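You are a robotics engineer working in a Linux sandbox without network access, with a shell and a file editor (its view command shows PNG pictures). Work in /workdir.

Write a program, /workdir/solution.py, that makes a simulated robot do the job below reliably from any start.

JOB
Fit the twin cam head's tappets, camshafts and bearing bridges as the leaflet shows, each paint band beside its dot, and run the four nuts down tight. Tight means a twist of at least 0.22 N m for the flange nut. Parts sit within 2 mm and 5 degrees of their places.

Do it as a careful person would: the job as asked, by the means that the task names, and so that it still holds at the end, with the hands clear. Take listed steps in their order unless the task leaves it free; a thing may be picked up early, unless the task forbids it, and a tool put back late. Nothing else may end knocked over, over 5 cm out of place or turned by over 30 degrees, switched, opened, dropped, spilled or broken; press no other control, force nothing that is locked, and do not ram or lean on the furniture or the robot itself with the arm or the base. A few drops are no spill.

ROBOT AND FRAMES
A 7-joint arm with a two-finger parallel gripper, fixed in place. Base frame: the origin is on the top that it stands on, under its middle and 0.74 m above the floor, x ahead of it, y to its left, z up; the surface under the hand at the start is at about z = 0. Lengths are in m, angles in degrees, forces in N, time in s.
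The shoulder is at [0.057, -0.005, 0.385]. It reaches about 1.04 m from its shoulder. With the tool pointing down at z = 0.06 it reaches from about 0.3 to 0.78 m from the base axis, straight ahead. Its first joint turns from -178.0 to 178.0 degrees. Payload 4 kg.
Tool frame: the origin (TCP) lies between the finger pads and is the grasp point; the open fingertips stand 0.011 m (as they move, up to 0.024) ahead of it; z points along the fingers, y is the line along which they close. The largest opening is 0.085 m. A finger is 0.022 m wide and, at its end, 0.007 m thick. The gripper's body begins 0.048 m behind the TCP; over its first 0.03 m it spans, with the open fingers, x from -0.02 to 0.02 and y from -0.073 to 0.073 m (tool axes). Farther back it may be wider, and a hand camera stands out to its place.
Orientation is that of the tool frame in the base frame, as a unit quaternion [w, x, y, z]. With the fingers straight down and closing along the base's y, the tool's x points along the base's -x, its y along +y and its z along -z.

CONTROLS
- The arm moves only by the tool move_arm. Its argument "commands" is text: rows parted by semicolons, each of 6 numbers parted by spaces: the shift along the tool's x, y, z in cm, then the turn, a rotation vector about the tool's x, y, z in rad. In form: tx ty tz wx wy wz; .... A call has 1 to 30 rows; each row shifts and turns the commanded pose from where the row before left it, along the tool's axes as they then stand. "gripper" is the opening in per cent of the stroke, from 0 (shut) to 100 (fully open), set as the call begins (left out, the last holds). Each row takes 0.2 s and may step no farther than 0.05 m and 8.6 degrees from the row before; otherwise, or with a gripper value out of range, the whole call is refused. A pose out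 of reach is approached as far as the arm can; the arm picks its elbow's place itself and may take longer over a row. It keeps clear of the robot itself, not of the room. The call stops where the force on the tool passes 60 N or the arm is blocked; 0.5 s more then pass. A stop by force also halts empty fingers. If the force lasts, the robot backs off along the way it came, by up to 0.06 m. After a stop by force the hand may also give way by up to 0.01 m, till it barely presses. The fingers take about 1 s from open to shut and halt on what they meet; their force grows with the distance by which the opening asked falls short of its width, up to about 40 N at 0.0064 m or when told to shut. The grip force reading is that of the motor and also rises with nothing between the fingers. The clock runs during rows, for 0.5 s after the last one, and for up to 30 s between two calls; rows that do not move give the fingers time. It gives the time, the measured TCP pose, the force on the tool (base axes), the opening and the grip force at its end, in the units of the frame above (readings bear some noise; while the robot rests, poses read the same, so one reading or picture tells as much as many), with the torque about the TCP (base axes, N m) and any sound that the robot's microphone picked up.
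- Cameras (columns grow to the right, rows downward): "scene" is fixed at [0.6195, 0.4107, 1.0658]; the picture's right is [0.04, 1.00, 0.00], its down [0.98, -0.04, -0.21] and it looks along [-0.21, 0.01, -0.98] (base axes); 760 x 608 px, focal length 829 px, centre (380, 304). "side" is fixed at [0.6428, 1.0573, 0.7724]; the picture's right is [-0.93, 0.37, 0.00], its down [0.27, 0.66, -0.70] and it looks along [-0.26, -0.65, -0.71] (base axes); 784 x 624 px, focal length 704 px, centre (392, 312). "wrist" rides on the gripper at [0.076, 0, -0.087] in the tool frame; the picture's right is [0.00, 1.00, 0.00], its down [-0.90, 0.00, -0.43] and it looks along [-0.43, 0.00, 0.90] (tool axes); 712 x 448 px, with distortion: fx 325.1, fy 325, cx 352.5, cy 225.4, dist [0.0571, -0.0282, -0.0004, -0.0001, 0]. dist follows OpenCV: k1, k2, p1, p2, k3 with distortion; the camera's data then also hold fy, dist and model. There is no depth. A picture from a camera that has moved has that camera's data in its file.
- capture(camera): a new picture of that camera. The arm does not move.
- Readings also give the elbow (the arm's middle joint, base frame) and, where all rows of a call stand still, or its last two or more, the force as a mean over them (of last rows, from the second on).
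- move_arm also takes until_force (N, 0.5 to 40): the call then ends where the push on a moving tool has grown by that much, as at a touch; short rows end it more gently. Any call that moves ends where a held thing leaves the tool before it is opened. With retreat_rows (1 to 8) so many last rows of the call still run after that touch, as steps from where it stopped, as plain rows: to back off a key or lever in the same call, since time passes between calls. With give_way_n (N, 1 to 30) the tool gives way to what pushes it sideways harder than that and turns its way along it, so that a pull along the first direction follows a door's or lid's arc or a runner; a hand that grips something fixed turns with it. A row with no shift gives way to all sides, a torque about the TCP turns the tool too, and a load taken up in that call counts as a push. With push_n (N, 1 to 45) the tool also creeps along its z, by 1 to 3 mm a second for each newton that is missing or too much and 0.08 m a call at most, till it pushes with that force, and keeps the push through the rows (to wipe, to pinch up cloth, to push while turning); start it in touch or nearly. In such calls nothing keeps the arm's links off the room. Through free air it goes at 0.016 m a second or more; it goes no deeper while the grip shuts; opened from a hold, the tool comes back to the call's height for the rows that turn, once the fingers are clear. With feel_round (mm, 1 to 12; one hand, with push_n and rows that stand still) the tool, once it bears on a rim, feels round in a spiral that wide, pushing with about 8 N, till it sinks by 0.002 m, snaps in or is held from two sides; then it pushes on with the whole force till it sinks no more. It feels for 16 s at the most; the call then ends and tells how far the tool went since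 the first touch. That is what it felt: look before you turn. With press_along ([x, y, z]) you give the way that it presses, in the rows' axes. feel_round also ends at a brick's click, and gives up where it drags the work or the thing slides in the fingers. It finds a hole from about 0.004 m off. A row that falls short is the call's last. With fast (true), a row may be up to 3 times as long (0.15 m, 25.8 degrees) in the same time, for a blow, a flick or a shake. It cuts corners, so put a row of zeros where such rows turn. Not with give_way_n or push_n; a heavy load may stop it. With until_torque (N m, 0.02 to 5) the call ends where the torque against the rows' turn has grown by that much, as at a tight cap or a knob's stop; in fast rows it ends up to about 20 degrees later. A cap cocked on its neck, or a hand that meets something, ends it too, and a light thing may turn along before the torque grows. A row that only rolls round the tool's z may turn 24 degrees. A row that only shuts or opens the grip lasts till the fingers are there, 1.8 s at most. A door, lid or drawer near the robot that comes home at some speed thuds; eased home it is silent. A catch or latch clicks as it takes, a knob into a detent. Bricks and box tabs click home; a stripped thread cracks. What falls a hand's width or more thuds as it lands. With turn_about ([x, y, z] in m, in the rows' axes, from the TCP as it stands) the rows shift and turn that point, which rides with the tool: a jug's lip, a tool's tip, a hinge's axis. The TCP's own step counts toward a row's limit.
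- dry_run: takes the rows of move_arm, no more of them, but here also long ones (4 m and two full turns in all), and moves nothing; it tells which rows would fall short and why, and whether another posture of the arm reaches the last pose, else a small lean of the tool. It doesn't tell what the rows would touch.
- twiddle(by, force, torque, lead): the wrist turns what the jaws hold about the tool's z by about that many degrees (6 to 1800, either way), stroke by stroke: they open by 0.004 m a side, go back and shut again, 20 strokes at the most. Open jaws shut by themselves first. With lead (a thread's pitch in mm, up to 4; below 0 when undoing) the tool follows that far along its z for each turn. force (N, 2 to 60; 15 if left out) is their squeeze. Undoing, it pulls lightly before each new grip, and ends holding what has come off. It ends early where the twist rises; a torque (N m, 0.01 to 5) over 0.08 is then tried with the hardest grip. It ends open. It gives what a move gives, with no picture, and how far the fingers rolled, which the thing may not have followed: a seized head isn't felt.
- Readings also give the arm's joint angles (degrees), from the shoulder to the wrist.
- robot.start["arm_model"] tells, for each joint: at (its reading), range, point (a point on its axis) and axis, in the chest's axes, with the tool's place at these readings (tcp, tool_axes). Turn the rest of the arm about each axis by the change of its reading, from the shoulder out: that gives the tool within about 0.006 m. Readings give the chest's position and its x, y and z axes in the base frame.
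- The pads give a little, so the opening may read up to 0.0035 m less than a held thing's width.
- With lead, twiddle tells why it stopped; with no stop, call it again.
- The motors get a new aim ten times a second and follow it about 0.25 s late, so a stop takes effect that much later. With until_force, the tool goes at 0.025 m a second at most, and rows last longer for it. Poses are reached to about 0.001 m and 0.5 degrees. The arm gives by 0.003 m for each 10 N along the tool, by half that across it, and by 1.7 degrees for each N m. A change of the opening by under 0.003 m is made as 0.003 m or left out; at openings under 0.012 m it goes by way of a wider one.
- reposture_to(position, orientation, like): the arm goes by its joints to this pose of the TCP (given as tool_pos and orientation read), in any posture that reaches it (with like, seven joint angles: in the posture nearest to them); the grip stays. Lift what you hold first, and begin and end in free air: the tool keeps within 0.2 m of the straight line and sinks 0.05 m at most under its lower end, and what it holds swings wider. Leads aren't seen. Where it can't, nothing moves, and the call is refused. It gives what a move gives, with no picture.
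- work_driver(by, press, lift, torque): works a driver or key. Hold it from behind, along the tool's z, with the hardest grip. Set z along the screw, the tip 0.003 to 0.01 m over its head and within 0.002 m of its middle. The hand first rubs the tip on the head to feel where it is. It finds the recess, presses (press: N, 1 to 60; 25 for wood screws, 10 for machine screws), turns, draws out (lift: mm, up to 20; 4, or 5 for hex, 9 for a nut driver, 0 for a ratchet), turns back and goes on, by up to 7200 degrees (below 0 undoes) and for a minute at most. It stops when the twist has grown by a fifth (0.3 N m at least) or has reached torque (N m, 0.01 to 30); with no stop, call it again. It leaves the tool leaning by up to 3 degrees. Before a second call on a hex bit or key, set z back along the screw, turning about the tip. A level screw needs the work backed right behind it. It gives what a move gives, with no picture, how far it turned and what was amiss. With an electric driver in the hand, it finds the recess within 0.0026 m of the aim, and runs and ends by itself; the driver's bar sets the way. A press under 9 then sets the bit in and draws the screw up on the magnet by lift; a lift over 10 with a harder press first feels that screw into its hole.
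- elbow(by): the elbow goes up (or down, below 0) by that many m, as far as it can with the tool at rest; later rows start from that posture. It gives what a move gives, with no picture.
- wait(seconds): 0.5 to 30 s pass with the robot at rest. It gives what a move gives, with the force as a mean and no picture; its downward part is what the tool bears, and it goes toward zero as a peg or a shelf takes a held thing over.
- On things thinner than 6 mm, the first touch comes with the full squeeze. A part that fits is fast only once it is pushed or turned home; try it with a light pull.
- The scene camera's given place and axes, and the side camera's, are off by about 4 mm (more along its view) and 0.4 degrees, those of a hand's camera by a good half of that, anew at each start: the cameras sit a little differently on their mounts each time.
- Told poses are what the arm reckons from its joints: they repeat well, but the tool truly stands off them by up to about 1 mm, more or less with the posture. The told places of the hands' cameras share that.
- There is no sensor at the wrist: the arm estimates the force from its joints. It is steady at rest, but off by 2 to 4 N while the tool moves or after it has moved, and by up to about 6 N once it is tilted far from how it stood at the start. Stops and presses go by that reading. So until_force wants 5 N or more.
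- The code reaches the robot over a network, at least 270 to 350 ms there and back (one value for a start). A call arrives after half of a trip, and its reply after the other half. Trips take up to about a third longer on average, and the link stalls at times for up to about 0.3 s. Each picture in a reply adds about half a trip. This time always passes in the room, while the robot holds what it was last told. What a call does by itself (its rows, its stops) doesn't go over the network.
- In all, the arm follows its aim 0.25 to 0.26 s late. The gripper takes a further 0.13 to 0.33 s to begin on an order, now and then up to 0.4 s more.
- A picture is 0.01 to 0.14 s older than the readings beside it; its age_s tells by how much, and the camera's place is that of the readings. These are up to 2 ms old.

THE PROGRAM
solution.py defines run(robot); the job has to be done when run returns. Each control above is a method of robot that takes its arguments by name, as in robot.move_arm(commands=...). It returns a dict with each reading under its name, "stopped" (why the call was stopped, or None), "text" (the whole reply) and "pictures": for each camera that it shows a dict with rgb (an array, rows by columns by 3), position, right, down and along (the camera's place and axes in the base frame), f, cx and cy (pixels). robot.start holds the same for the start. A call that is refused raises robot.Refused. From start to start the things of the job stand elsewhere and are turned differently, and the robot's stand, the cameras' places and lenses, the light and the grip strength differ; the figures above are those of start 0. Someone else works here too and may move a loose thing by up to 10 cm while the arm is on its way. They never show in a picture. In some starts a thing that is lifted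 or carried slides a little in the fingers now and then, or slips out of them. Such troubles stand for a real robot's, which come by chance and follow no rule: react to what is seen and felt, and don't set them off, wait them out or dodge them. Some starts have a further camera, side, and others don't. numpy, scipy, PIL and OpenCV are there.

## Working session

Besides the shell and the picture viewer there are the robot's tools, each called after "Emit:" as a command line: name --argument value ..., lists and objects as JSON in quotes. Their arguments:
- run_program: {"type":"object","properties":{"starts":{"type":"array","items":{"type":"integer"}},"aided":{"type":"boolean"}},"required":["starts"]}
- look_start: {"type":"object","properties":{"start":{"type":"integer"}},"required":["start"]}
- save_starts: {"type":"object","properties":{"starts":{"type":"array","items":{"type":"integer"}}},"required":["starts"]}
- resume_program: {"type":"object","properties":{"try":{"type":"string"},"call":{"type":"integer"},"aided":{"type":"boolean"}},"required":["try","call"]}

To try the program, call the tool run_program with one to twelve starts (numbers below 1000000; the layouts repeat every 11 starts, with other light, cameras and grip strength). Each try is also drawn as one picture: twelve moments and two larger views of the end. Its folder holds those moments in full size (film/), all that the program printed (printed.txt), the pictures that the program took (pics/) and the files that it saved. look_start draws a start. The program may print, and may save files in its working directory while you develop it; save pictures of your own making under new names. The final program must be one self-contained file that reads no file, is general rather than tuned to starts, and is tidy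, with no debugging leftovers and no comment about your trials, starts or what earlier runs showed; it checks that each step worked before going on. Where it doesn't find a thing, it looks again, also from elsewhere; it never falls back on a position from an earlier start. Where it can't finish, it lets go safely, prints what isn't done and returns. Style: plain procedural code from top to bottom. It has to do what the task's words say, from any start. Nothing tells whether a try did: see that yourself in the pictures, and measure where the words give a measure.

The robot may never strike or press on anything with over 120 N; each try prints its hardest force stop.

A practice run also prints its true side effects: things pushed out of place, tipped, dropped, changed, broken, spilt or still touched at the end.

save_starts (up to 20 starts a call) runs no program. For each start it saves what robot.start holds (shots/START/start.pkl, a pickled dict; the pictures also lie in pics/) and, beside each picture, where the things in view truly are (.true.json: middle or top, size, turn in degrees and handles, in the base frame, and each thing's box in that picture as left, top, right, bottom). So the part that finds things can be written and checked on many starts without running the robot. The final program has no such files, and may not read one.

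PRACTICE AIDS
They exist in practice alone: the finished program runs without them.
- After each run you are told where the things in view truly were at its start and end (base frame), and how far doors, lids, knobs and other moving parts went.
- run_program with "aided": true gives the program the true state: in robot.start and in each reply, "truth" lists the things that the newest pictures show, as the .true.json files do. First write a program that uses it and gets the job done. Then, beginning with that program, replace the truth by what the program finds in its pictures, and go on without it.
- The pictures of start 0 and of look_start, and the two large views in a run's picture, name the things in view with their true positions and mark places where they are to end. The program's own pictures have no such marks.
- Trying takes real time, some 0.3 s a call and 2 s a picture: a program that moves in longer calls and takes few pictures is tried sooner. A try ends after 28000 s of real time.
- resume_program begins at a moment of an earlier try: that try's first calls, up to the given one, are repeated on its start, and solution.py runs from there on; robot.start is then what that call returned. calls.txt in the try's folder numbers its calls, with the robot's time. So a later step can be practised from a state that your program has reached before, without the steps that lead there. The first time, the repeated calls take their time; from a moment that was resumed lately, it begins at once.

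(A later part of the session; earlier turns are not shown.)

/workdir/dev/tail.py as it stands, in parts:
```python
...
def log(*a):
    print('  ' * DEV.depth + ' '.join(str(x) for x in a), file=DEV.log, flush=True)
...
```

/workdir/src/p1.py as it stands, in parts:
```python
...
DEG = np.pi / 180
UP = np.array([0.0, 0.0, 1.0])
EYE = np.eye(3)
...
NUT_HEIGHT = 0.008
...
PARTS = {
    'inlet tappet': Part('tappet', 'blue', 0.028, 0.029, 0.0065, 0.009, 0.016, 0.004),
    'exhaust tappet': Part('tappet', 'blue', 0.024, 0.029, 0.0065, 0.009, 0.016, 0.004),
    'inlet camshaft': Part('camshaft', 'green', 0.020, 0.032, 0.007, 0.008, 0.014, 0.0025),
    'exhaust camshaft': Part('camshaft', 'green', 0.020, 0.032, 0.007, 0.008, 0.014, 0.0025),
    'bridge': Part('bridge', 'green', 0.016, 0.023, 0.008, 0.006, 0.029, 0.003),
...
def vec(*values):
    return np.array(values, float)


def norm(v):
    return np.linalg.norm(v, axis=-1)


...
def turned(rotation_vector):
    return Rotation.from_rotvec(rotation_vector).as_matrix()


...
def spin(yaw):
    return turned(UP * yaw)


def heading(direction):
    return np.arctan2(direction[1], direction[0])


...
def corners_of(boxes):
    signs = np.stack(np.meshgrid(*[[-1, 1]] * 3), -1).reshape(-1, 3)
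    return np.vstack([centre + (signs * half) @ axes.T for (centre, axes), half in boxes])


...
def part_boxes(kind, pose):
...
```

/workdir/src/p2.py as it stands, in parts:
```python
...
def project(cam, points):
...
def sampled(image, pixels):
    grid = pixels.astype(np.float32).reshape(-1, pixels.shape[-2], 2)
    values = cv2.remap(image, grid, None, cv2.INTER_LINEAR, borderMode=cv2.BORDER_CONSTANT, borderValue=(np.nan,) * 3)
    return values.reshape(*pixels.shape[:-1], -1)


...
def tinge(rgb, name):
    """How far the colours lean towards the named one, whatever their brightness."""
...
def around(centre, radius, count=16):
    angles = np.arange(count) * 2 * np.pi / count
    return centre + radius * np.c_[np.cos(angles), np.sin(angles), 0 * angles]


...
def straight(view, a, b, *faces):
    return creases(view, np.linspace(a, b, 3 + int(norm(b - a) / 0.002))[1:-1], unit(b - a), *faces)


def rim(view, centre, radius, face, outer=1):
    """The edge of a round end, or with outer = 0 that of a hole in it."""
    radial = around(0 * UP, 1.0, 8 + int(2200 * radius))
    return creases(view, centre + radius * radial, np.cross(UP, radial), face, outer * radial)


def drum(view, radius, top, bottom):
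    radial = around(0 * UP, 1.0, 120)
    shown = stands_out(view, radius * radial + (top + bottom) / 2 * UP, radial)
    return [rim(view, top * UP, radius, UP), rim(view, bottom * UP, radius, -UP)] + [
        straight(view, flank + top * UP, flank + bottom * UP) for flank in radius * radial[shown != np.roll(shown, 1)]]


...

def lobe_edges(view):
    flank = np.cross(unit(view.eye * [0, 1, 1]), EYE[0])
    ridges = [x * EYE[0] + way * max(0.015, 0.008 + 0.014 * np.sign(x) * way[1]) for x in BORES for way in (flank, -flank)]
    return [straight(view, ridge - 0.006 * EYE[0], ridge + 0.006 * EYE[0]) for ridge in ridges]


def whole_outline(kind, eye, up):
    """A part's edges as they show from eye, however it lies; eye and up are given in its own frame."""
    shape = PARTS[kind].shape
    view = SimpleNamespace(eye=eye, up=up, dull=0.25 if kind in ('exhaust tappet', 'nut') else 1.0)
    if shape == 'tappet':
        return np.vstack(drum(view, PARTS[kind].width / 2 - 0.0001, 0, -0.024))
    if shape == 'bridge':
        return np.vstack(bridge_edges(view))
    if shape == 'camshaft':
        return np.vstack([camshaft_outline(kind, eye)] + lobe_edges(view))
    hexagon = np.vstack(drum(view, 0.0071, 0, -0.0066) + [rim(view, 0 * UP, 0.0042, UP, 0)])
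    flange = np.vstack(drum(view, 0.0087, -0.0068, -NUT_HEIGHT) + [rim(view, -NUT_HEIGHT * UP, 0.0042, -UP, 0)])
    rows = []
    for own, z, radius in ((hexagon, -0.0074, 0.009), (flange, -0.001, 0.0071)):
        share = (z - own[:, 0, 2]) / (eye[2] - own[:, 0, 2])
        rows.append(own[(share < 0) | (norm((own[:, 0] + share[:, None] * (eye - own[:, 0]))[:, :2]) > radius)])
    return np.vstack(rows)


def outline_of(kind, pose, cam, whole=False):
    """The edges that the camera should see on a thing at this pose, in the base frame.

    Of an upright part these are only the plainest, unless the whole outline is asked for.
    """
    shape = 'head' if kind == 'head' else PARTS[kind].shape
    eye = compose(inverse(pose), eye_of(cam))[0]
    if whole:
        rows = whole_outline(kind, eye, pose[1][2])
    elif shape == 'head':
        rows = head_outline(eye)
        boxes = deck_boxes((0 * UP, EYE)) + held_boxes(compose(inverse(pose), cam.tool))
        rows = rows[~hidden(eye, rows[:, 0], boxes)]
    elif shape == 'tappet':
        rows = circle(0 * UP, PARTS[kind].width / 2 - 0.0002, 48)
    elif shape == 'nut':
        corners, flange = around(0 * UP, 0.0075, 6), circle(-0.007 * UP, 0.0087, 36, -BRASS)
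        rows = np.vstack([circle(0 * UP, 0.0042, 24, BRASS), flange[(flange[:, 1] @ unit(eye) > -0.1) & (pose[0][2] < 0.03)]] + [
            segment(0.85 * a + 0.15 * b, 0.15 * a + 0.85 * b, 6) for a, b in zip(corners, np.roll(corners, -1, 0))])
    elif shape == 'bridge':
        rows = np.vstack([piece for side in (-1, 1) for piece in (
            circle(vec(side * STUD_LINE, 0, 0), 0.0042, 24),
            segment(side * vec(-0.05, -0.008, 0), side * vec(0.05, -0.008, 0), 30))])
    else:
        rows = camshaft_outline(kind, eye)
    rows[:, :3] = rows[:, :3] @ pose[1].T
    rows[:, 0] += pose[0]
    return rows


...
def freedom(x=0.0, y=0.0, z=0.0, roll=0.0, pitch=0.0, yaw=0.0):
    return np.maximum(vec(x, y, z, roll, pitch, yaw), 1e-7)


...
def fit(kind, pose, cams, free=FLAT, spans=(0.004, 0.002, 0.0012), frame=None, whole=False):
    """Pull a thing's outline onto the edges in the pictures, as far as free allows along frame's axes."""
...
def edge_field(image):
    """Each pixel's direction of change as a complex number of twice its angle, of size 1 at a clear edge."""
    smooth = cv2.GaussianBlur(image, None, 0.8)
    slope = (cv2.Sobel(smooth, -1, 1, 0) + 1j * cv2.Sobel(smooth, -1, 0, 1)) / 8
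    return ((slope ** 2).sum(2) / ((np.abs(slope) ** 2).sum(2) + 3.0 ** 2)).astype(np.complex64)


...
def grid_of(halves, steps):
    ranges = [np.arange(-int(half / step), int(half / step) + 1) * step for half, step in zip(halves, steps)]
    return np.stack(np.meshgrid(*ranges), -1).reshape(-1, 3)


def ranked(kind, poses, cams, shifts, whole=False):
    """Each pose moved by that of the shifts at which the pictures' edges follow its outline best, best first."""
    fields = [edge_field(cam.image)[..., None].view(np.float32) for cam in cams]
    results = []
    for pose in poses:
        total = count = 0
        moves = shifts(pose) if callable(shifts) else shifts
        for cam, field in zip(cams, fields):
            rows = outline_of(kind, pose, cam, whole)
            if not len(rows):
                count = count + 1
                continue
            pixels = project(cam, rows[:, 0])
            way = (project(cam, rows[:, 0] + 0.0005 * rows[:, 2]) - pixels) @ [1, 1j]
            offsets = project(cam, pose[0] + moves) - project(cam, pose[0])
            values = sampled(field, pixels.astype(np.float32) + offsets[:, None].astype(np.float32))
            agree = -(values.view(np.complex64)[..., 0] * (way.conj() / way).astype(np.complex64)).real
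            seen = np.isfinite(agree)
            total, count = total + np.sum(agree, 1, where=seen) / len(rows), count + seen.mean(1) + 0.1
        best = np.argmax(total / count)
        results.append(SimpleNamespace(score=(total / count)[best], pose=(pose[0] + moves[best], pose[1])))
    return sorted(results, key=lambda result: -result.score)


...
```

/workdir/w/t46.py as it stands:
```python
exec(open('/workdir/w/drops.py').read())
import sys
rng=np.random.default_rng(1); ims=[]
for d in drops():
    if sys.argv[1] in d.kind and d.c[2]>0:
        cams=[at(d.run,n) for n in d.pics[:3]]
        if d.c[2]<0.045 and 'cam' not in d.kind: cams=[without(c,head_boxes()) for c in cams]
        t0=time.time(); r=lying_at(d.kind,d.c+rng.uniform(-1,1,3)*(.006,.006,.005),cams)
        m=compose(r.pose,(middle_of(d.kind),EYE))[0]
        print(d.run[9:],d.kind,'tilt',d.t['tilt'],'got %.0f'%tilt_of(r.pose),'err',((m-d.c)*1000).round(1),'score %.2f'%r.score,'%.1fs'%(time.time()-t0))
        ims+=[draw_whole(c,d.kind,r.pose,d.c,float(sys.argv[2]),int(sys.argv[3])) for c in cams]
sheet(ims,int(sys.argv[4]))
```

View /workdir/w/a.png

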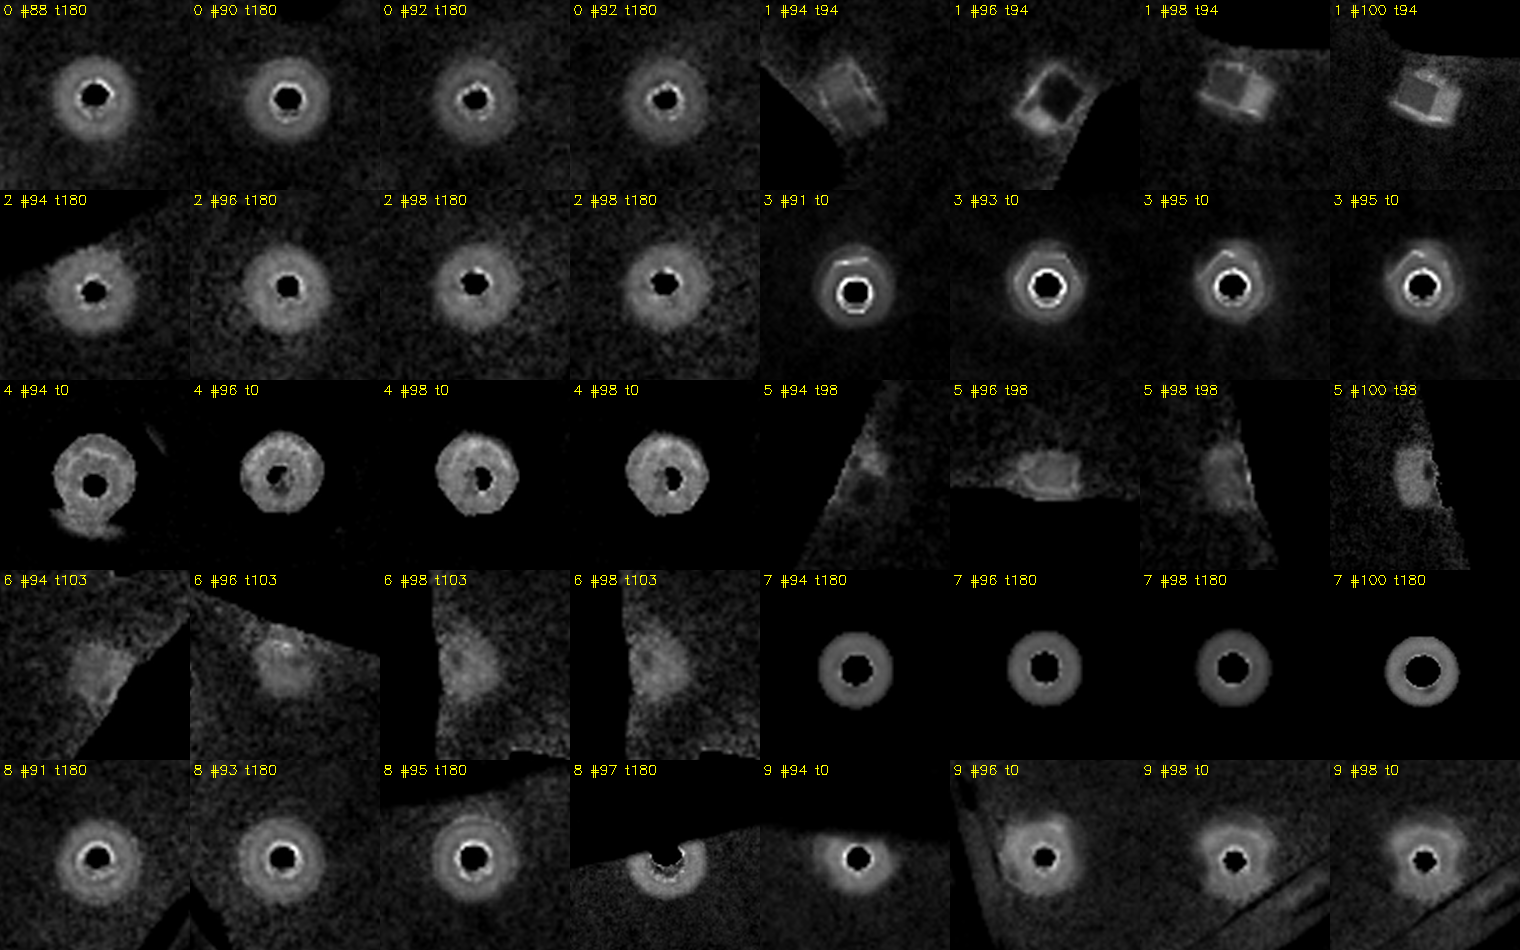

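```bash
cd /workdir && python3 - <<'E'
p=open('src/p2.py').read()
a=p.index("    hexagon = np.vstack(drum(view, 0.0071"); b=p.index('def outline_of(')
p=p[:a]+'''    return np.vstack(nut_edges(view))


'''+p[b:]
p=p.replace('''def lobe_edges(view):''','''def nut_edges(view):
    corners, flats = around(0 * UP, 0.0075, 6), around(0 * UP, 1.0, 12)[1::2]
    hexagon = [rim(view, 0 * UP, 0.0042, UP, 0)]
    for k in range(6):
        a, b, foot = corners[k - 1], corners[k], -0.0066 * UP
        hexagon += [straight(view, a, b, UP, flats[k - 1]), straight(view, a + foot, b + foot, flats[k - 1]),
                    straight(view, b, b + foot, flats[k - 1], flats[k])]
    flange = [rim(view, -0.0068 * UP, 0.0087, UP), rim(view, -NUT_HEIGHT * UP, 0.0087, -UP),
              rim(view, -NUT_HEIGHT * UP, 0.0042, -UP, 0)]
    pieces = []
    for rows, z, radius in ((np.vstack(hexagon), -0.0074, 0.009), (np.vstack(flange), -0.001, 0.0071)):
        share = (z - rows[:, 0, 2]) / (view.eye[2] - rows[:, 0, 2])
        crossing = rows[:, 0] + share[:, None] * (view.eye - rows[:, 0])
        pieces.append(rows[(share < 0) | (norm(crossing[:, :2]) > radius)])
    return pieces


def lobe_edges(view):''')
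p=p.replace("dull=0.25 if kind in ('exhaust tappet', 'nut') else 1.0","dull={'exhaust tappet': 0.25, 'nut': NDULL}.get(kind, 1.0)")
p=p.replace("np.linspace(a, b, 3 + int(norm(b - a) / 0.002))[1:-1]","np.linspace(a, b, 4 + int(norm(b - a) / 0.002))[1:-1]")
a=p.index("def ranked("); 
p=p[:a]+'''NDULL, CW = 0.5, 0.4
HUES = {'inlet tappet': ('grey', -0.11), 'exhaust tappet': ('black', 0.36), 'inlet camshaft': ('blue', 0.14),
        'exhaust camshaft': ('red', 0.14), 'bridge': ('grey', -0.11), 'nut': ('brass', 0.06)}


def likeness(kind, rgb):
    """From -1 to 1, how much the colours are those of the part."""
    name, least = HUES[kind]
    return np.tanh((tinge(rgb, name) - least) / 0.04)


def core_of(kind):
    """Points inside a part, which have its colour from wherever they are seen."""
    shape = PARTS[kind].shape
    if shape == 'tappet':
        return np.vstack([around(z * UP, 0.007, 6) for z in (-0.002, -0.012, -0.022)])
    if shape == 'nut':
        return np.vstack([around(-0.001 * UP, 0.0058, 12), around(-0.007 * UP, 0.007, 12)])
    if shape == 'bridge':
        return np.linspace(-0.052, 0.052, 19)[:, None] * EYE[0] - 0.005 * UP
    return grid_of((0.01, 0.006, 0.006), (0.01, 0.006, 0.006))


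def ranked(kind, poses, cams, shifts, whole=False):
    """Each pose moved by that of the shifts at which it suits the pictures' edges and colours best, best first."""
    maps = [(edge_field(cam.image)[..., None].view(np.float32), likeness(kind, cam.image)) for cam in cams]
    results = []
    for pose in poses:
        moves = shifts(pose) if callable(shifts) else shifts
        total, count = np.zeros((2, 2, len(moves)))
        for cam, (field, like) in zip(cams, maps):
            rows = outline_of(kind, pose, cam, whole)
            if not len(rows):
                continue
            offsets = (project(cam, pose[0] + moves) - project(cam, pose[0]))[:, None].astype(np.float32)
            pixels = project(cam, rows[:, 0])
            way = (project(cam, rows[:, 0] + 0.0005 * rows[:, 2]) - pixels) @ [1, 1j]
            edges = sampled(field, pixels.astype(np.float32) + offsets).view(np.complex64)[..., 0]
            edges = -(edges * (way.conj() / way).astype(np.complex64)).real
            hues = sampled(like, project(cam, pose[0] + core_of(kind) @ pose[1].T) + offsets)[..., 0]
            for k, values in enumerate((edges, hues)):
                total[k] += np.nan_to_num(values).mean(1)
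                count[k] += np.isfinite(values).mean(1)
        edges, hues = total / (count + 0.1 * len(cams))
        score = edges + CW * hues
        if whole:
            lowest = corners_of(part_boxes(kind, pose))[:, 2].min() + moves[:, 2]
            score = score + 40 * np.minimum(lowest + 0.002, 0)
        best = np.argmax(score)
        results.append(SimpleNamespace(score=score[best], edges=edges[best], hue=hues[best], pose=(pose[0] + moves[best], pose[1])))
    return sorted(results, key=lambda result: -result.score)


def middle_of(kind):
    return corners_of(part_boxes(kind, (0 * UP, EYE))).mean(0) * UP


def attitudes(kind):
    """The ways in which a part of this kind may come to lie, as far as its outline tells them apart."""
    shape = PARTS[kind].shape
    if shape in ('tappet', 'nut'):
        tilts, turns = ((0, 25, 50, 75, 100, 125, 150, 180), (0, 20, 40)) if shape == 'nut' else ((0, 25, 45, 65, 90), (0,))
        return [spin(yaw) @ turned([0, tilt, 0]) @ spin(turn * DEG) for tilt in vec(*tilts) * DEG for turn in turns
                for yaw in np.linspace(0, 2 * np.pi, 1 + int(23 * np.sin(tilt)), endpoint=False)]
    return [spin(yaw) @ turned([0, pitch, 0]) @ turned([roll, 0, 0]) for yaw in np.arange(0, 180, 4) * DEG
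            for pitch in vec(-28, -14, 0, 14, 28) * DEG for roll in np.arange(0, 360, 90 if shape == 'bridge' else 360) * DEG]


def lying_at(kind, spot, cams):
    """The likeliest pose of a part whose middle is near the spot, however it lies."""
    shape = PARTS[kind].shape
    poses = [(spot - axes @ middle_of(kind), axes) for axes in attitudes(kind)]
    shifts = grid_of((0.03 if shape == 'bridge' else 0.012, 0.012, 0.009), (0.002, 0.002, 0.003))
    rough = ranked(kind, poses, cams, lambda pose: shifts @ spin(heading(pose[1][:, 0])).T, True)
    fine = ranked(kind, [guess.pose for guess in rough[:30]], cams, grid_of((0.0015, 0.0015, 0.002), (0.0005, 0.0005, 0.001)), True)
    poses = [guess.pose for guess in fine[:8]]
    return ranked(kind, poses + [settled(kind, pose, cams) for pose in poses], cams, np.zeros((1, 3)), True)[0]


def settled(kind, pose, cams):
    shape = PARTS[kind].shape
    free = freedom(0.005, 0.005, 0.005, 0.2 * (shape != 'camshaft'), 0.2, 0.2 * (shape != 'tappet'))
    spans = (0.002, 0.0015, 0.0012) if shape == 'nut' else (0.004, 0.003, 0.002, 0.002, 0.0015, 0.0012)
    return fit(kind, pose, cams, free, spans, whole=True).pose
'''
open('src/p2.py','w').write(p)
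E
sed -i "s/'score %.2f'%r.score/'score %.2f e%.2f h%.2f'%(r.score,r.edges,r.hue)/" w/t46.py
python3 w/t46.py tappet 0.03 170 9; cp w/a.png w/b.png;  python3 w/t46.py nut 0.02 170 9
```

```text
0 exhaust tappet tilt 180 got 0 err [-0.9 -0.6 -1.6] score 1.24 e0.88 h0.91 1.3s
1 inlet tappet tilt 90 got 90 err [ 0.9 -3.5  0.2] score 1.11 e0.75 h0.89 1.3s
1 exhaust tappet tilt 90 got 87 err [-0.2 -0.9 -0.5] score 0.92 e0.77 h0.37 1.3s
2 inlet tappet tilt 147 got 34 err [ 1.5  0.4 -0.5] score 0.96 e0.75 h0.53 1.2s
2 exhaust tappet tilt 90 got 90 err [ 0.4 -1.3 -2. ] score 0.93 e0.69 h0.61 1.3s
3 inlet tappet tilt 90 got 79 err [1.9 0.9 1. ] score 1.09 e0.82 h0.69 1.2s
3 exhaust tappet tilt 90 got 95 err [ 1.  -1.6  0.6] score 0.87 e0.75 h0.30 1.3s
4 inlet tappet tilt 0 got 9 err [ 0.8 -0.3  0.9] score 1.06 e0.72 h0.85 1.1s
4 exhaust tappet tilt 90 got 82 err [-1.5 -0.3  1.4] score 0.88 e0.73 h0.38 1.3s
5 inlet tappet tilt 0 got 8 err [-0.2  1.3  0.2] score 1.18 e0.83 h0.85 1.2s
5 exhaust tappet tilt 90 got 90 err [0.2 0.4 0.1] score 0.91 e0.77 h0.34 1.3s
6 inlet tappet tilt 90 got 91 err [0.4 0.7 0.5] score 1.11 e0.80 h0.78 1.2s
6 exhaust tappet tilt 90 got 91 err [ 0.7 -0.2  0.3] score 0.99 e0.72 h0.66 1.3s
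7 inlet tappet tilt 90 got 93 err [ 1.2  0.3 -0.2] score 1.10 e0.75 h0.88 1.2s
7 exhaust tappet tilt 90 got 85 err [0.1 0.7 0.4] score 0.87 e0.80 h0.17 1.3s
8 inlet tappet tilt 90 got 97 err [ 1.2 -0.7 -0.6] score 1.05 e0.77 h0.70 1.2s
8 exhaust tappet tilt 0 got 0 err [-0.4  0.4  0.9] score 1.23 e0.87 h0.91 1.3s
9 inlet tappet tilt 180 got 0 err [-0.1  0.3 -2. ] score 1.07 e0.74 h0.83 1.2s
9 exhaust tappet tilt 90 got 90 err [-0.2  0.8 -0.4] score 0.92 e0.66 h0.66 1.3s
0 nut tilt 180 got 179 err [ 0.3 -0.3  1.7] score 1.16 e0.86 h0.74 4.7s
1 nut tilt 94 got 75 err [-0.5 -1.  -0.8] score 0.71 e0.59 h0.30 5.3s
2 nut tilt 180 got 177 err [ 0.5 -0.7  0.4] score 1.18 e0.85 h0.83 5.0s
3 nut tilt 0 got 180 err [ 0.8 -0.5 -2.6] score 0.97 e0.72 h0.68 4.7s
4 nut tilt 0 got 2 err [-0.2  0.7  2.3] score 1.11 e0.76 h0.86 4.7s
5 nut tilt 98 got 92 err [-0.1 -0.5  3.4] score 0.63 e0.55 h0.20 4.8s
6 nut tilt 103 got 100 err [2.3 0.5 3.5] score 0.76 e0.51 h0.62 4.9s
7 nut tilt 180 got 180 err [0.3 0.1 0.4] score 1.12 e0.89 h0.60 4.9s
8 nut tilt 180 got 176 err [-0.3 -0.   1.3] score 1.19 e0.86 h0.82 4.8s
9 nut tilt 0 got 180 err [ 0.3 -0.1 -2.3] score 1.00 e0.70 h0.76 5.1s
```

View /workdir/w/a.png

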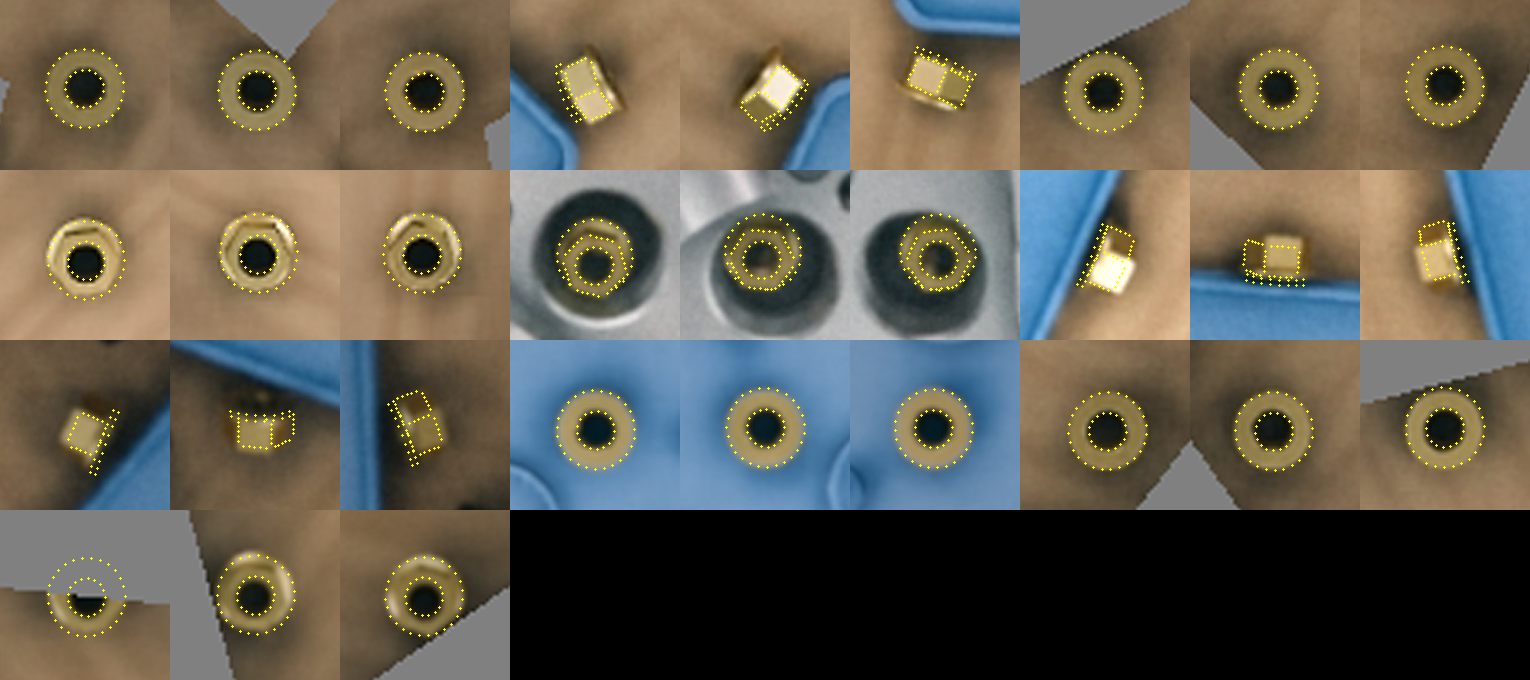

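```bash
cd /workdir && cat > w/t48.py <<'E'
import glob,re,collections,sys,numpy as np
D=collections.defaultdict(list)
for f in sum((glob.glob('/workdir/runs/%s*/log.txt'%p) for p in sys.argv[1:]),[]):
    for l in open(f):
        m=re.search(r'< fit height_over \{(.*?) <.*n(\d+) s([\d.]+) m([\d.]+) d\[(.*?)\]',l)
        if m: D[m.group(1)].append((int(m.group(2)),float(m.group(3)),float(m.group(5).split()[2])))
for k,v in D.items():
    v=np.array(v); ok=(v[:,0]>15)&(v[:,1]>.55); print(k,len(v),'ok',ok.sum(),'dz',np.percentile(v[ok,2],[0,5,50,95,100]).round(1),'n',np.percentile(v[:,0],[0,50]))
E
python3 w/t48.py 017 016; python3 w/t48.py 019
```

```text
inlet tappet 75 ok 75 dz [-1.1 -0.8  0.3  1.   1.1] n [27. 42.]
exhaust tappet 64 ok 63 dz [-0.6 -0.5  0.1  0.9  1. ] n [26. 36.]
inlet camshaft 15 ok 15 dz [-0.7 -0.7 -0.2  0.3  0.4] n [107. 122.]
exhaust camshaft 15 ok 15 dz [-0.9 -0.7 -0.3  0.2  0.3] n [113. 126.]
bridge 28 ok 28 dz [0.8 0.8 1.2 1.9 2.1] n [75. 88.]
nut 91 ok 78 dz [-10.6  -2.1   1.1   2.7   5.2] n [16. 52.]
inlet tappet 15 ok 15 dz [-1.  -0.5  0.3  1.   1.3] n [32. 41.]
```

```bash
cd /workdir && wc -l src/*.py && cat src/p1.py
```

```text
  365 src/p1.py
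  609 src/p2.py
  414 src/p3.py
 1388 total
"""Fit the twin cam head's tappets, camshafts, bearing bridges and nuts.

Lengths are in metres and angles in radians. A pose is a pair (position, 3 x 3 axes).
"""
from collections import namedtuple
from types import SimpleNamespace

import cv2
import numpy as np
from scipy.ndimage import gaussian_filter1d
from scipy.spatial.transform import Rotation

DEG = np.pi / 180
UP = np.array([0.0, 0.0, 1.0])
EYE = np.eye(3)

# The arm and the hand.
SHOULDER = np.array([0.06, 0.0, 0.385])
WRIST_TO_TCP = 0.3095
WRIST_REACH = (0.255, 0.722)
CAMERA = np.array([0.0756, 0.0, -0.0859])
SIGHT = np.array([-0.26, 0.0, 0.966])
STROKE = 0.0852
ROLL = 170 * DEG
RELEASE = 0.0045
TRAVEL = 0.17

# The head, in its own frame: the blue dot lies towards +y and the sprockets go towards +x.
FACE = 0.062
BORES = (-0.075, -0.0342, 0.0342, 0.075)
CAM_LINE = 0.028
SADDLE = 0.086
PEDESTAL = 0.1025
STUD_LINE = 0.0473
STUD_TOP = 0.115
TAPPET_TOP = 0.070
BRIDGE_TOP = 0.104
NUT_HEIGHT = 0.008
NUT_TOP = BRIDGE_TOP + NUT_HEIGHT
LEAD_IN = 0.003
PITCH = 0.00125
TIGHT = 0.22

# The parts. The origin is the middle of the top face, or of a camshaft's paint band, and x runs
# along a part, so that the jaws close along y. rest: the origin's height on a tray; bite: how far
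# the fingertips reach below the origin; play: what the jaws open beyond the width; entry: how far
# the part slides in to its place; slack: how far short of its place it may be let go.
Part = namedtuple('Part', 'shape tray width rest bite play entry slack')
PARTS = {
    'inlet tappet': Part('tappet', 'blue', 0.028, 0.029, 0.0065, 0.009, 0.016, 0.004),
    'exhaust tappet': Part('tappet', 'blue', 0.024, 0.029, 0.0065, 0.009, 0.016, 0.004),
    'inlet camshaft': Part('camshaft', 'green', 0.020, 0.032, 0.007, 0.008, 0.014, 0.0025),
    'exhaust camshaft': Part('camshaft', 'green', 0.020, 0.032, 0.007, 0.008, 0.014, 0.0025),
    'bridge': Part('bridge', 'green', 0.016, 0.023, 0.008, 0.006, 0.029, 0.003),
    'nut': Part('nut', 'blue', 0.013, 0.019, 0.0052, 0.008, 0.003, 0.0018),
}

arm = SimpleNamespace()
world = SimpleNamespace()


# ---------------------------------------------------------------- geometry

def vec(*values):
    return np.array(values, float)


def norm(v):
    return np.linalg.norm(v, axis=-1)


def unit(v):
    return v / np.maximum(norm(v), 1e-12)[..., None]


def wrap(angle, period=2 * np.pi):
    return (angle + period / 2) % period - period / 2


def turned(rotation_vector):
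    return Rotation.from_rotvec(rotation_vector).as_matrix()


def turn_of(axes):
    return Rotation.from_matrix(axes).as_rotvec()


def spin(yaw):
    return turned(UP * yaw)


def heading(direction):
    return np.arctan2(direction[1], direction[0])


def compose(a, b):
    return a[0] + a[1] @ b[0], a[1] @ b[1]


def inverse(pose):
    return -pose[1].T @ pose[0], pose[1].T


def raised(pose, by):
    return pose[0] + UP * by, pose[1]


def spun(pose, yaw):
    return pose[0], pose[1] @ spin(yaw)


def at_height(pose, z):
    return raised(pose, z - pose[0][2])


def attitude(yaw, lean=(0.0, 0.0)):
    """Tool axes with the camera's side towards yaw and the fingers down, swung that way and to its left by lean."""
    return spin(yaw) @ turned([lean[1], -lean[0], 0.0]) @ np.diag([1.0, -1.0, -1.0])


def yaw_and_lean(axes):
    lean = unit(axes[:2, 2]) * np.arccos(np.clip(-axes[2, 2], -1, 1))
    yaw = heading(turned([-lean[1], lean[0], 0.0]) @ axes[:, 0])
    return yaw, lean @ spin(yaw)[:2, :2]


def wrist_of(pose):
    return pose[0] - WRIST_TO_TCP * pose[1][:, 2] - SHOULDER


def in_reach(pose):
    return WRIST_REACH[0] < norm(wrist_of(pose)) < WRIST_REACH[1]


def drawn_in(pose):
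    """The pose shifted towards the base as far as it takes to bring it within reach."""
    wrist = wrist_of(pose)
    excess = norm(wrist[:2]) - np.sqrt((WRIST_REACH[1] + 0.008) ** 2 - wrist[2] ** 2)
    return pose[0] - max(excess, 0) * unit(wrist * [1, 1, 0]), pose[1]


def roll_of(pose):
    """The tool's yaw counted from the arm's own plane."""
    return wrap(yaw_and_lean(pose[1])[0] - heading(wrist_of(pose)))


def tip_length(gap):
    """How far the fingertips stand ahead of the TCP at this opening."""
    return np.sqrt(0.0571 ** 2 - (gap / 2 - 0.0049) ** 2) - 0.0331


def box(pose, x, y, z):
    """A box with these ranges in the frame of pose, as its own pose and its half sizes."""
    low, high = np.array([x, y, z], float).T
    return compose(pose, ((low + high) / 2, EYE)), np.abs(high - low) / 2


def corners_of(boxes):
    signs = np.stack(np.meshgrid(*[[-1, 1]] * 3), -1).reshape(-1, 3)
    return np.vstack([centre + (signs * half) @ axes.T for (centre, axes), half in boxes])


def finger_boxes(tool, gap):
    tip, inner = tip_length(gap), gap / 2
    boxes = []
    for side in (-1, 1):
        for half, y, z in ((0.011, (inner, inner + 0.007), (tip - 0.038, tip)),
                           (0.009, (inner + 0.006, inner + 0.0135), (tip - 0.04, tip - 0.006)),
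                           (0.014, (inner + 0.002, inner + 0.018), (tip - 0.05, tip - 0.036)),
                           (0.018, (inner + 0.004, inner + 0.033), (tip - 0.062, tip - 0.043)),
                           (0.019, (inner / 2, inner / 2 + 0.052), (-0.06, tip - 0.06))):
            boxes.append(box(tool, (-half, half), side * vec(*y), z))
    return boxes


def hand_boxes(tool, gap):
    return finger_boxes(tool, gap) + [
        box(tool, (-0.02, 0.02), (-0.072, 0.072), (-0.1, -0.05)),
        box(tool, (-0.056, 0.1), (-0.02, 0.02), (-0.17, -0.082)),
        box(tool, (-0.038, 0.038), (-0.038, 0.038), (-0.3, -0.096))]


def part_boxes(kind, pose):
    shape, half = PARTS[kind].shape, PARTS[kind].width / 2
    if shape == 'tappet':
        return [box(spun(pose, yaw * DEG), (-0.87 * half, 0.87 * half), (-0.5 * half, 0.5 * half), (-0.024, 0))
                for yaw in (0, 60, 120)]
    if shape == 'nut':
        return [box(pose, (-0.008, 0.008), (-0.008, 0.008), (-NUT_HEIGHT, 0))]
    if shape == 'bridge':
        return [box(pose, (-0.056, 0.056), (-half, half), (-0.018, 0))]
    lobes = [box(pose, (x - 0.006, x + 0.006), np.sign(x) * vec(-0.015, 0.022), (-0.015, 0.015)) for x in BORES]
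    return lobes + [box(pose, (-0.112, 0.121), (-half, half), (-half, half)),
                    box(pose, (0.121, 0.128), (-0.023, 0.023), (-0.012, 0.012)),
                    box(pose, (0.121, 0.128), (-0.012, 0.012), (-0.0235, 0.0235))]


def deck_boxes(head):
    """What stands on the head's face: pedestals, studs and the parts fitted so far."""
    boxes = []
    for x in (-PEDESTAL, PEDESTAL):
        boxes.append(box(head, (x - 0.008, x + 0.008), (-0.056, 0.056), (FACE, SADDLE)))
        boxes += [box(head, (x - 0.004, x + 0.004), (y - 0.004, y + 0.004), (SADDLE, STUD_TOP))
                  for y in (-STUD_LINE, STUD_LINE)]
    for kind, place in world.fitted:
        boxes += part_boxes(kind, compose(head, place))
    return boxes


def held_boxes(tool):
    return part_boxes(world.kind, compose(tool, world.held)) if world.held else []


def head_boxes():
    return deck_boxes(world.head) + [box(world.head, (-0.12, 0.12), (-0.065, 0.065), (0, FACE))]


def top_points(boxes):
    """Points that cover the tops of the boxes, with a second layer a little further down."""
    points = []
    for (centre, axes), half in boxes:
        xs, ys = (np.linspace(-h, h, 2 + int(h / 0.003)) for h in half[:2])
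        grid = np.stack(np.meshgrid(xs, ys, [half[2], max(half[2] - 0.012, 0)]), -1)
        points.append(centre + grid.reshape(-1, 3) @ axes.T)
    return np.vstack(points)


def clearance(tool, gap, points):
    """The least distance between the hand and the points."""
    points = points[norm(points - tool[0]) < 0.17]
    if not len(points):
        return 0.1
    return min(norm(np.maximum(np.abs((points - centre) @ axes) - half, 0)).min()
               for (centre, axes), half in hand_boxes(tool, gap))


# ---------------------------------------------------------------- moving

def take_reading(reply):
    w, x, y, z = reply['orientation']
    arm.pose = vec(*reply['tool_pos']) - arm.bias, Rotation.from_quat([x, y, z, w]).as_matrix()
    arm.gap = reply['finger_gap']
    arm.force = vec(*reply['wrist_force'])
    arm.twist = reply['torque'][2]
    arm.last_joint = reply['joint angles'][6] * DEG
    return reply


def reset_aim():
    """Rows start from the commanded pose, which is not told: begin estimating it anew."""
    arm.aim = arm.pose
    arm.doubt = np.diag([0.0015] * 3 + [0.3 * DEG] * 3) ** 2


def refine_aim():
    """One Kalman step of the commanded pose from the pose at which the tool stands in free air."""
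    miss = np.r_[arm.pose[0] - arm.aim[0], turn_of(arm.pose[1] @ arm.aim[1].T)]
    if norm(miss[:3]) > 0.006 or norm(miss[3:]) > 2 * DEG:
        reset_aim()
        return
    noise = np.diag([0.0003] * 3 + [0.15 * DEG] * 3) ** 2
    gain = arm.doubt @ np.linalg.inv(arm.doubt + noise)
    step = gain @ miss
    arm.aim = arm.aim[0] + step[:3], turned(step[3:]) @ arm.aim[1]
    arm.doubt = arm.doubt - gain @ arm.doubt + np.diag([0.00018] * 3 + [0.02 * DEG] * 3) ** 2


def wrist_roll():
    """The roll of the commanded pose; the last joint tells which way round the wrist is wound."""
    return arm.last_joint + wrap(roll_of(arm.aim) - arm.last_joint)


def path_through(goals, step, turn):
    """Poses from the commanded pose through the goals; the wrist turns the way its joint allows."""
    here, roll, poses = arm.aim, wrist_roll(), []
    for goal in goals:
        (yaw, lean), (_, new_lean) = yaw_and_lean(here[1]), yaw_and_lean(goal[1])
        new_roll = roll + wrap(roll_of(goal) - roll)
        if abs(new_roll) > 185 * DEG and abs(new_roll) > abs(roll) + 5 * DEG:
            new_roll = wrap(new_roll)
        sweep = new_roll - roll + wrap(heading(wrist_of(goal)) - heading(wrist_of(here)))
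        count = int(max(norm(goal[0] - here[0]) / step, np.hypot(sweep, norm(new_lean - lean)) / turn)) + 1
        shares = list(np.arange(1, count + 1) / count)
        if 0.012 < norm(goal[0] - here[0]) / count < 0.05:
            shares.insert(-1, 1 - 0.2 / count)
        poses += [drawn_in((here[0] + s * (goal[0] - here[0]), attitude(yaw + s * sweep, lean + s * (new_lean - lean))))
                  for s in shares]
        here, roll = goal, new_roll
    return poses


def rows_of(poses):
    rows = []
    for a, b in zip([arm.aim] + poses, poses):
        shift, axes = compose(inverse(a), b)
        rows.append(' '.join('%.6f' % v for v in np.r_[100 * shift, turn_of(axes)]))
    return '; '.join(rows)


def feasible(*goals):
    rows = rows_of(path_through(goals, 0.5, 70 * DEG))
    return 'would fall short' not in arm.robot.dry_run(commands=rows)['text']


def follow(poses, gap=None, **options):
    """Run the rows through these poses. Returns why the arm stopped early, or None."""
    if gap is not None:
        options['gripper'] = float(np.clip(100 * gap / STROKE, 0, 100))
    for first in range(0, len(poses), 30):
        start, batch = arm.aim, poses[first:first + 30]
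        reply = take_reading(arm.robot.move_arm(commands=rows_of(batch), **options))
        options.pop('gripper', None)
        arm.aim = batch[-1]
        way = arm.aim[0] - start[0]
        drift = np.eye(6)
        drift[:3, 3:] = np.cross(way, EYE)
        arm.doubt = drift @ arm.doubt @ drift.T
        if 'until_force' in options and reply['stopped'] and 'as was asked' in reply['stopped']:
            line = unit(way)
            arm.aim = start[0] + line * ((arm.pose[0] - start[0]) @ line), arm.aim[1]
            arm.doubt[:3, :3] += np.outer(line, line) * 0.0015 ** 2 + EYE * 0.0003 ** 2
            return reply['stopped']
        if reply['stopped'] or 'out of reach' in reply['text']:
            reset_aim()
            return reply['stopped'] or 'out of reach'
        if 'push_n' in options or norm(arm.pose[0] - arm.aim[0]) > 0.012:
            reset_aim()
    return None


def move(*goals, step=0.04, **options):
    return follow(path_through(goals, step, 8 * DEG), **options)


def lower_to(goal, force=7):
    """Go to the goal slowly, up to the first touch. Returns the height that is left."""
    move(goal, step=0.004, until_force=force)
    return arm.pose[0][2] - goal[0][2]


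def feel_in(goal):
    """Rub what is held round on the rim that it bears on, till it sinks in. Returns the height that is left."""
    follow([arm.aim] * 2, push_n=10, feel_round=3, press_along=list(-arm.aim[1][2]))
    return arm.pose[0][2] - goal[0][2]


def set_jaws(gap):
    follow([arm.aim], gap=gap)


def roll_by(angle, lift, **options):
    """Shift up or down by lift, then turn about the tool's own axis, anticlockwise as seen from above."""
    start, count = raised(arm.aim, lift), int(abs(angle) / (15 * DEG)) + 1
    return follow([spun(start, -angle * k / count) for k in range(count + 1)], **options)


def aloft(pose):
    """The pose lifted clear of everything on the table."""
    return at_height(pose, max(pose[0][2], TRAVEL))


def travel(goal, **options):
    """Straight up and across above everything, to the goal. Tells whether the hand got there."""
    rise = [aloft(arm.aim)] if arm.aim[0][2] < TRAVEL - 0.005 else []
    return not move(*rise, goal, **options) and norm(arm.pose[0] - goal[0]) < 0.01
```

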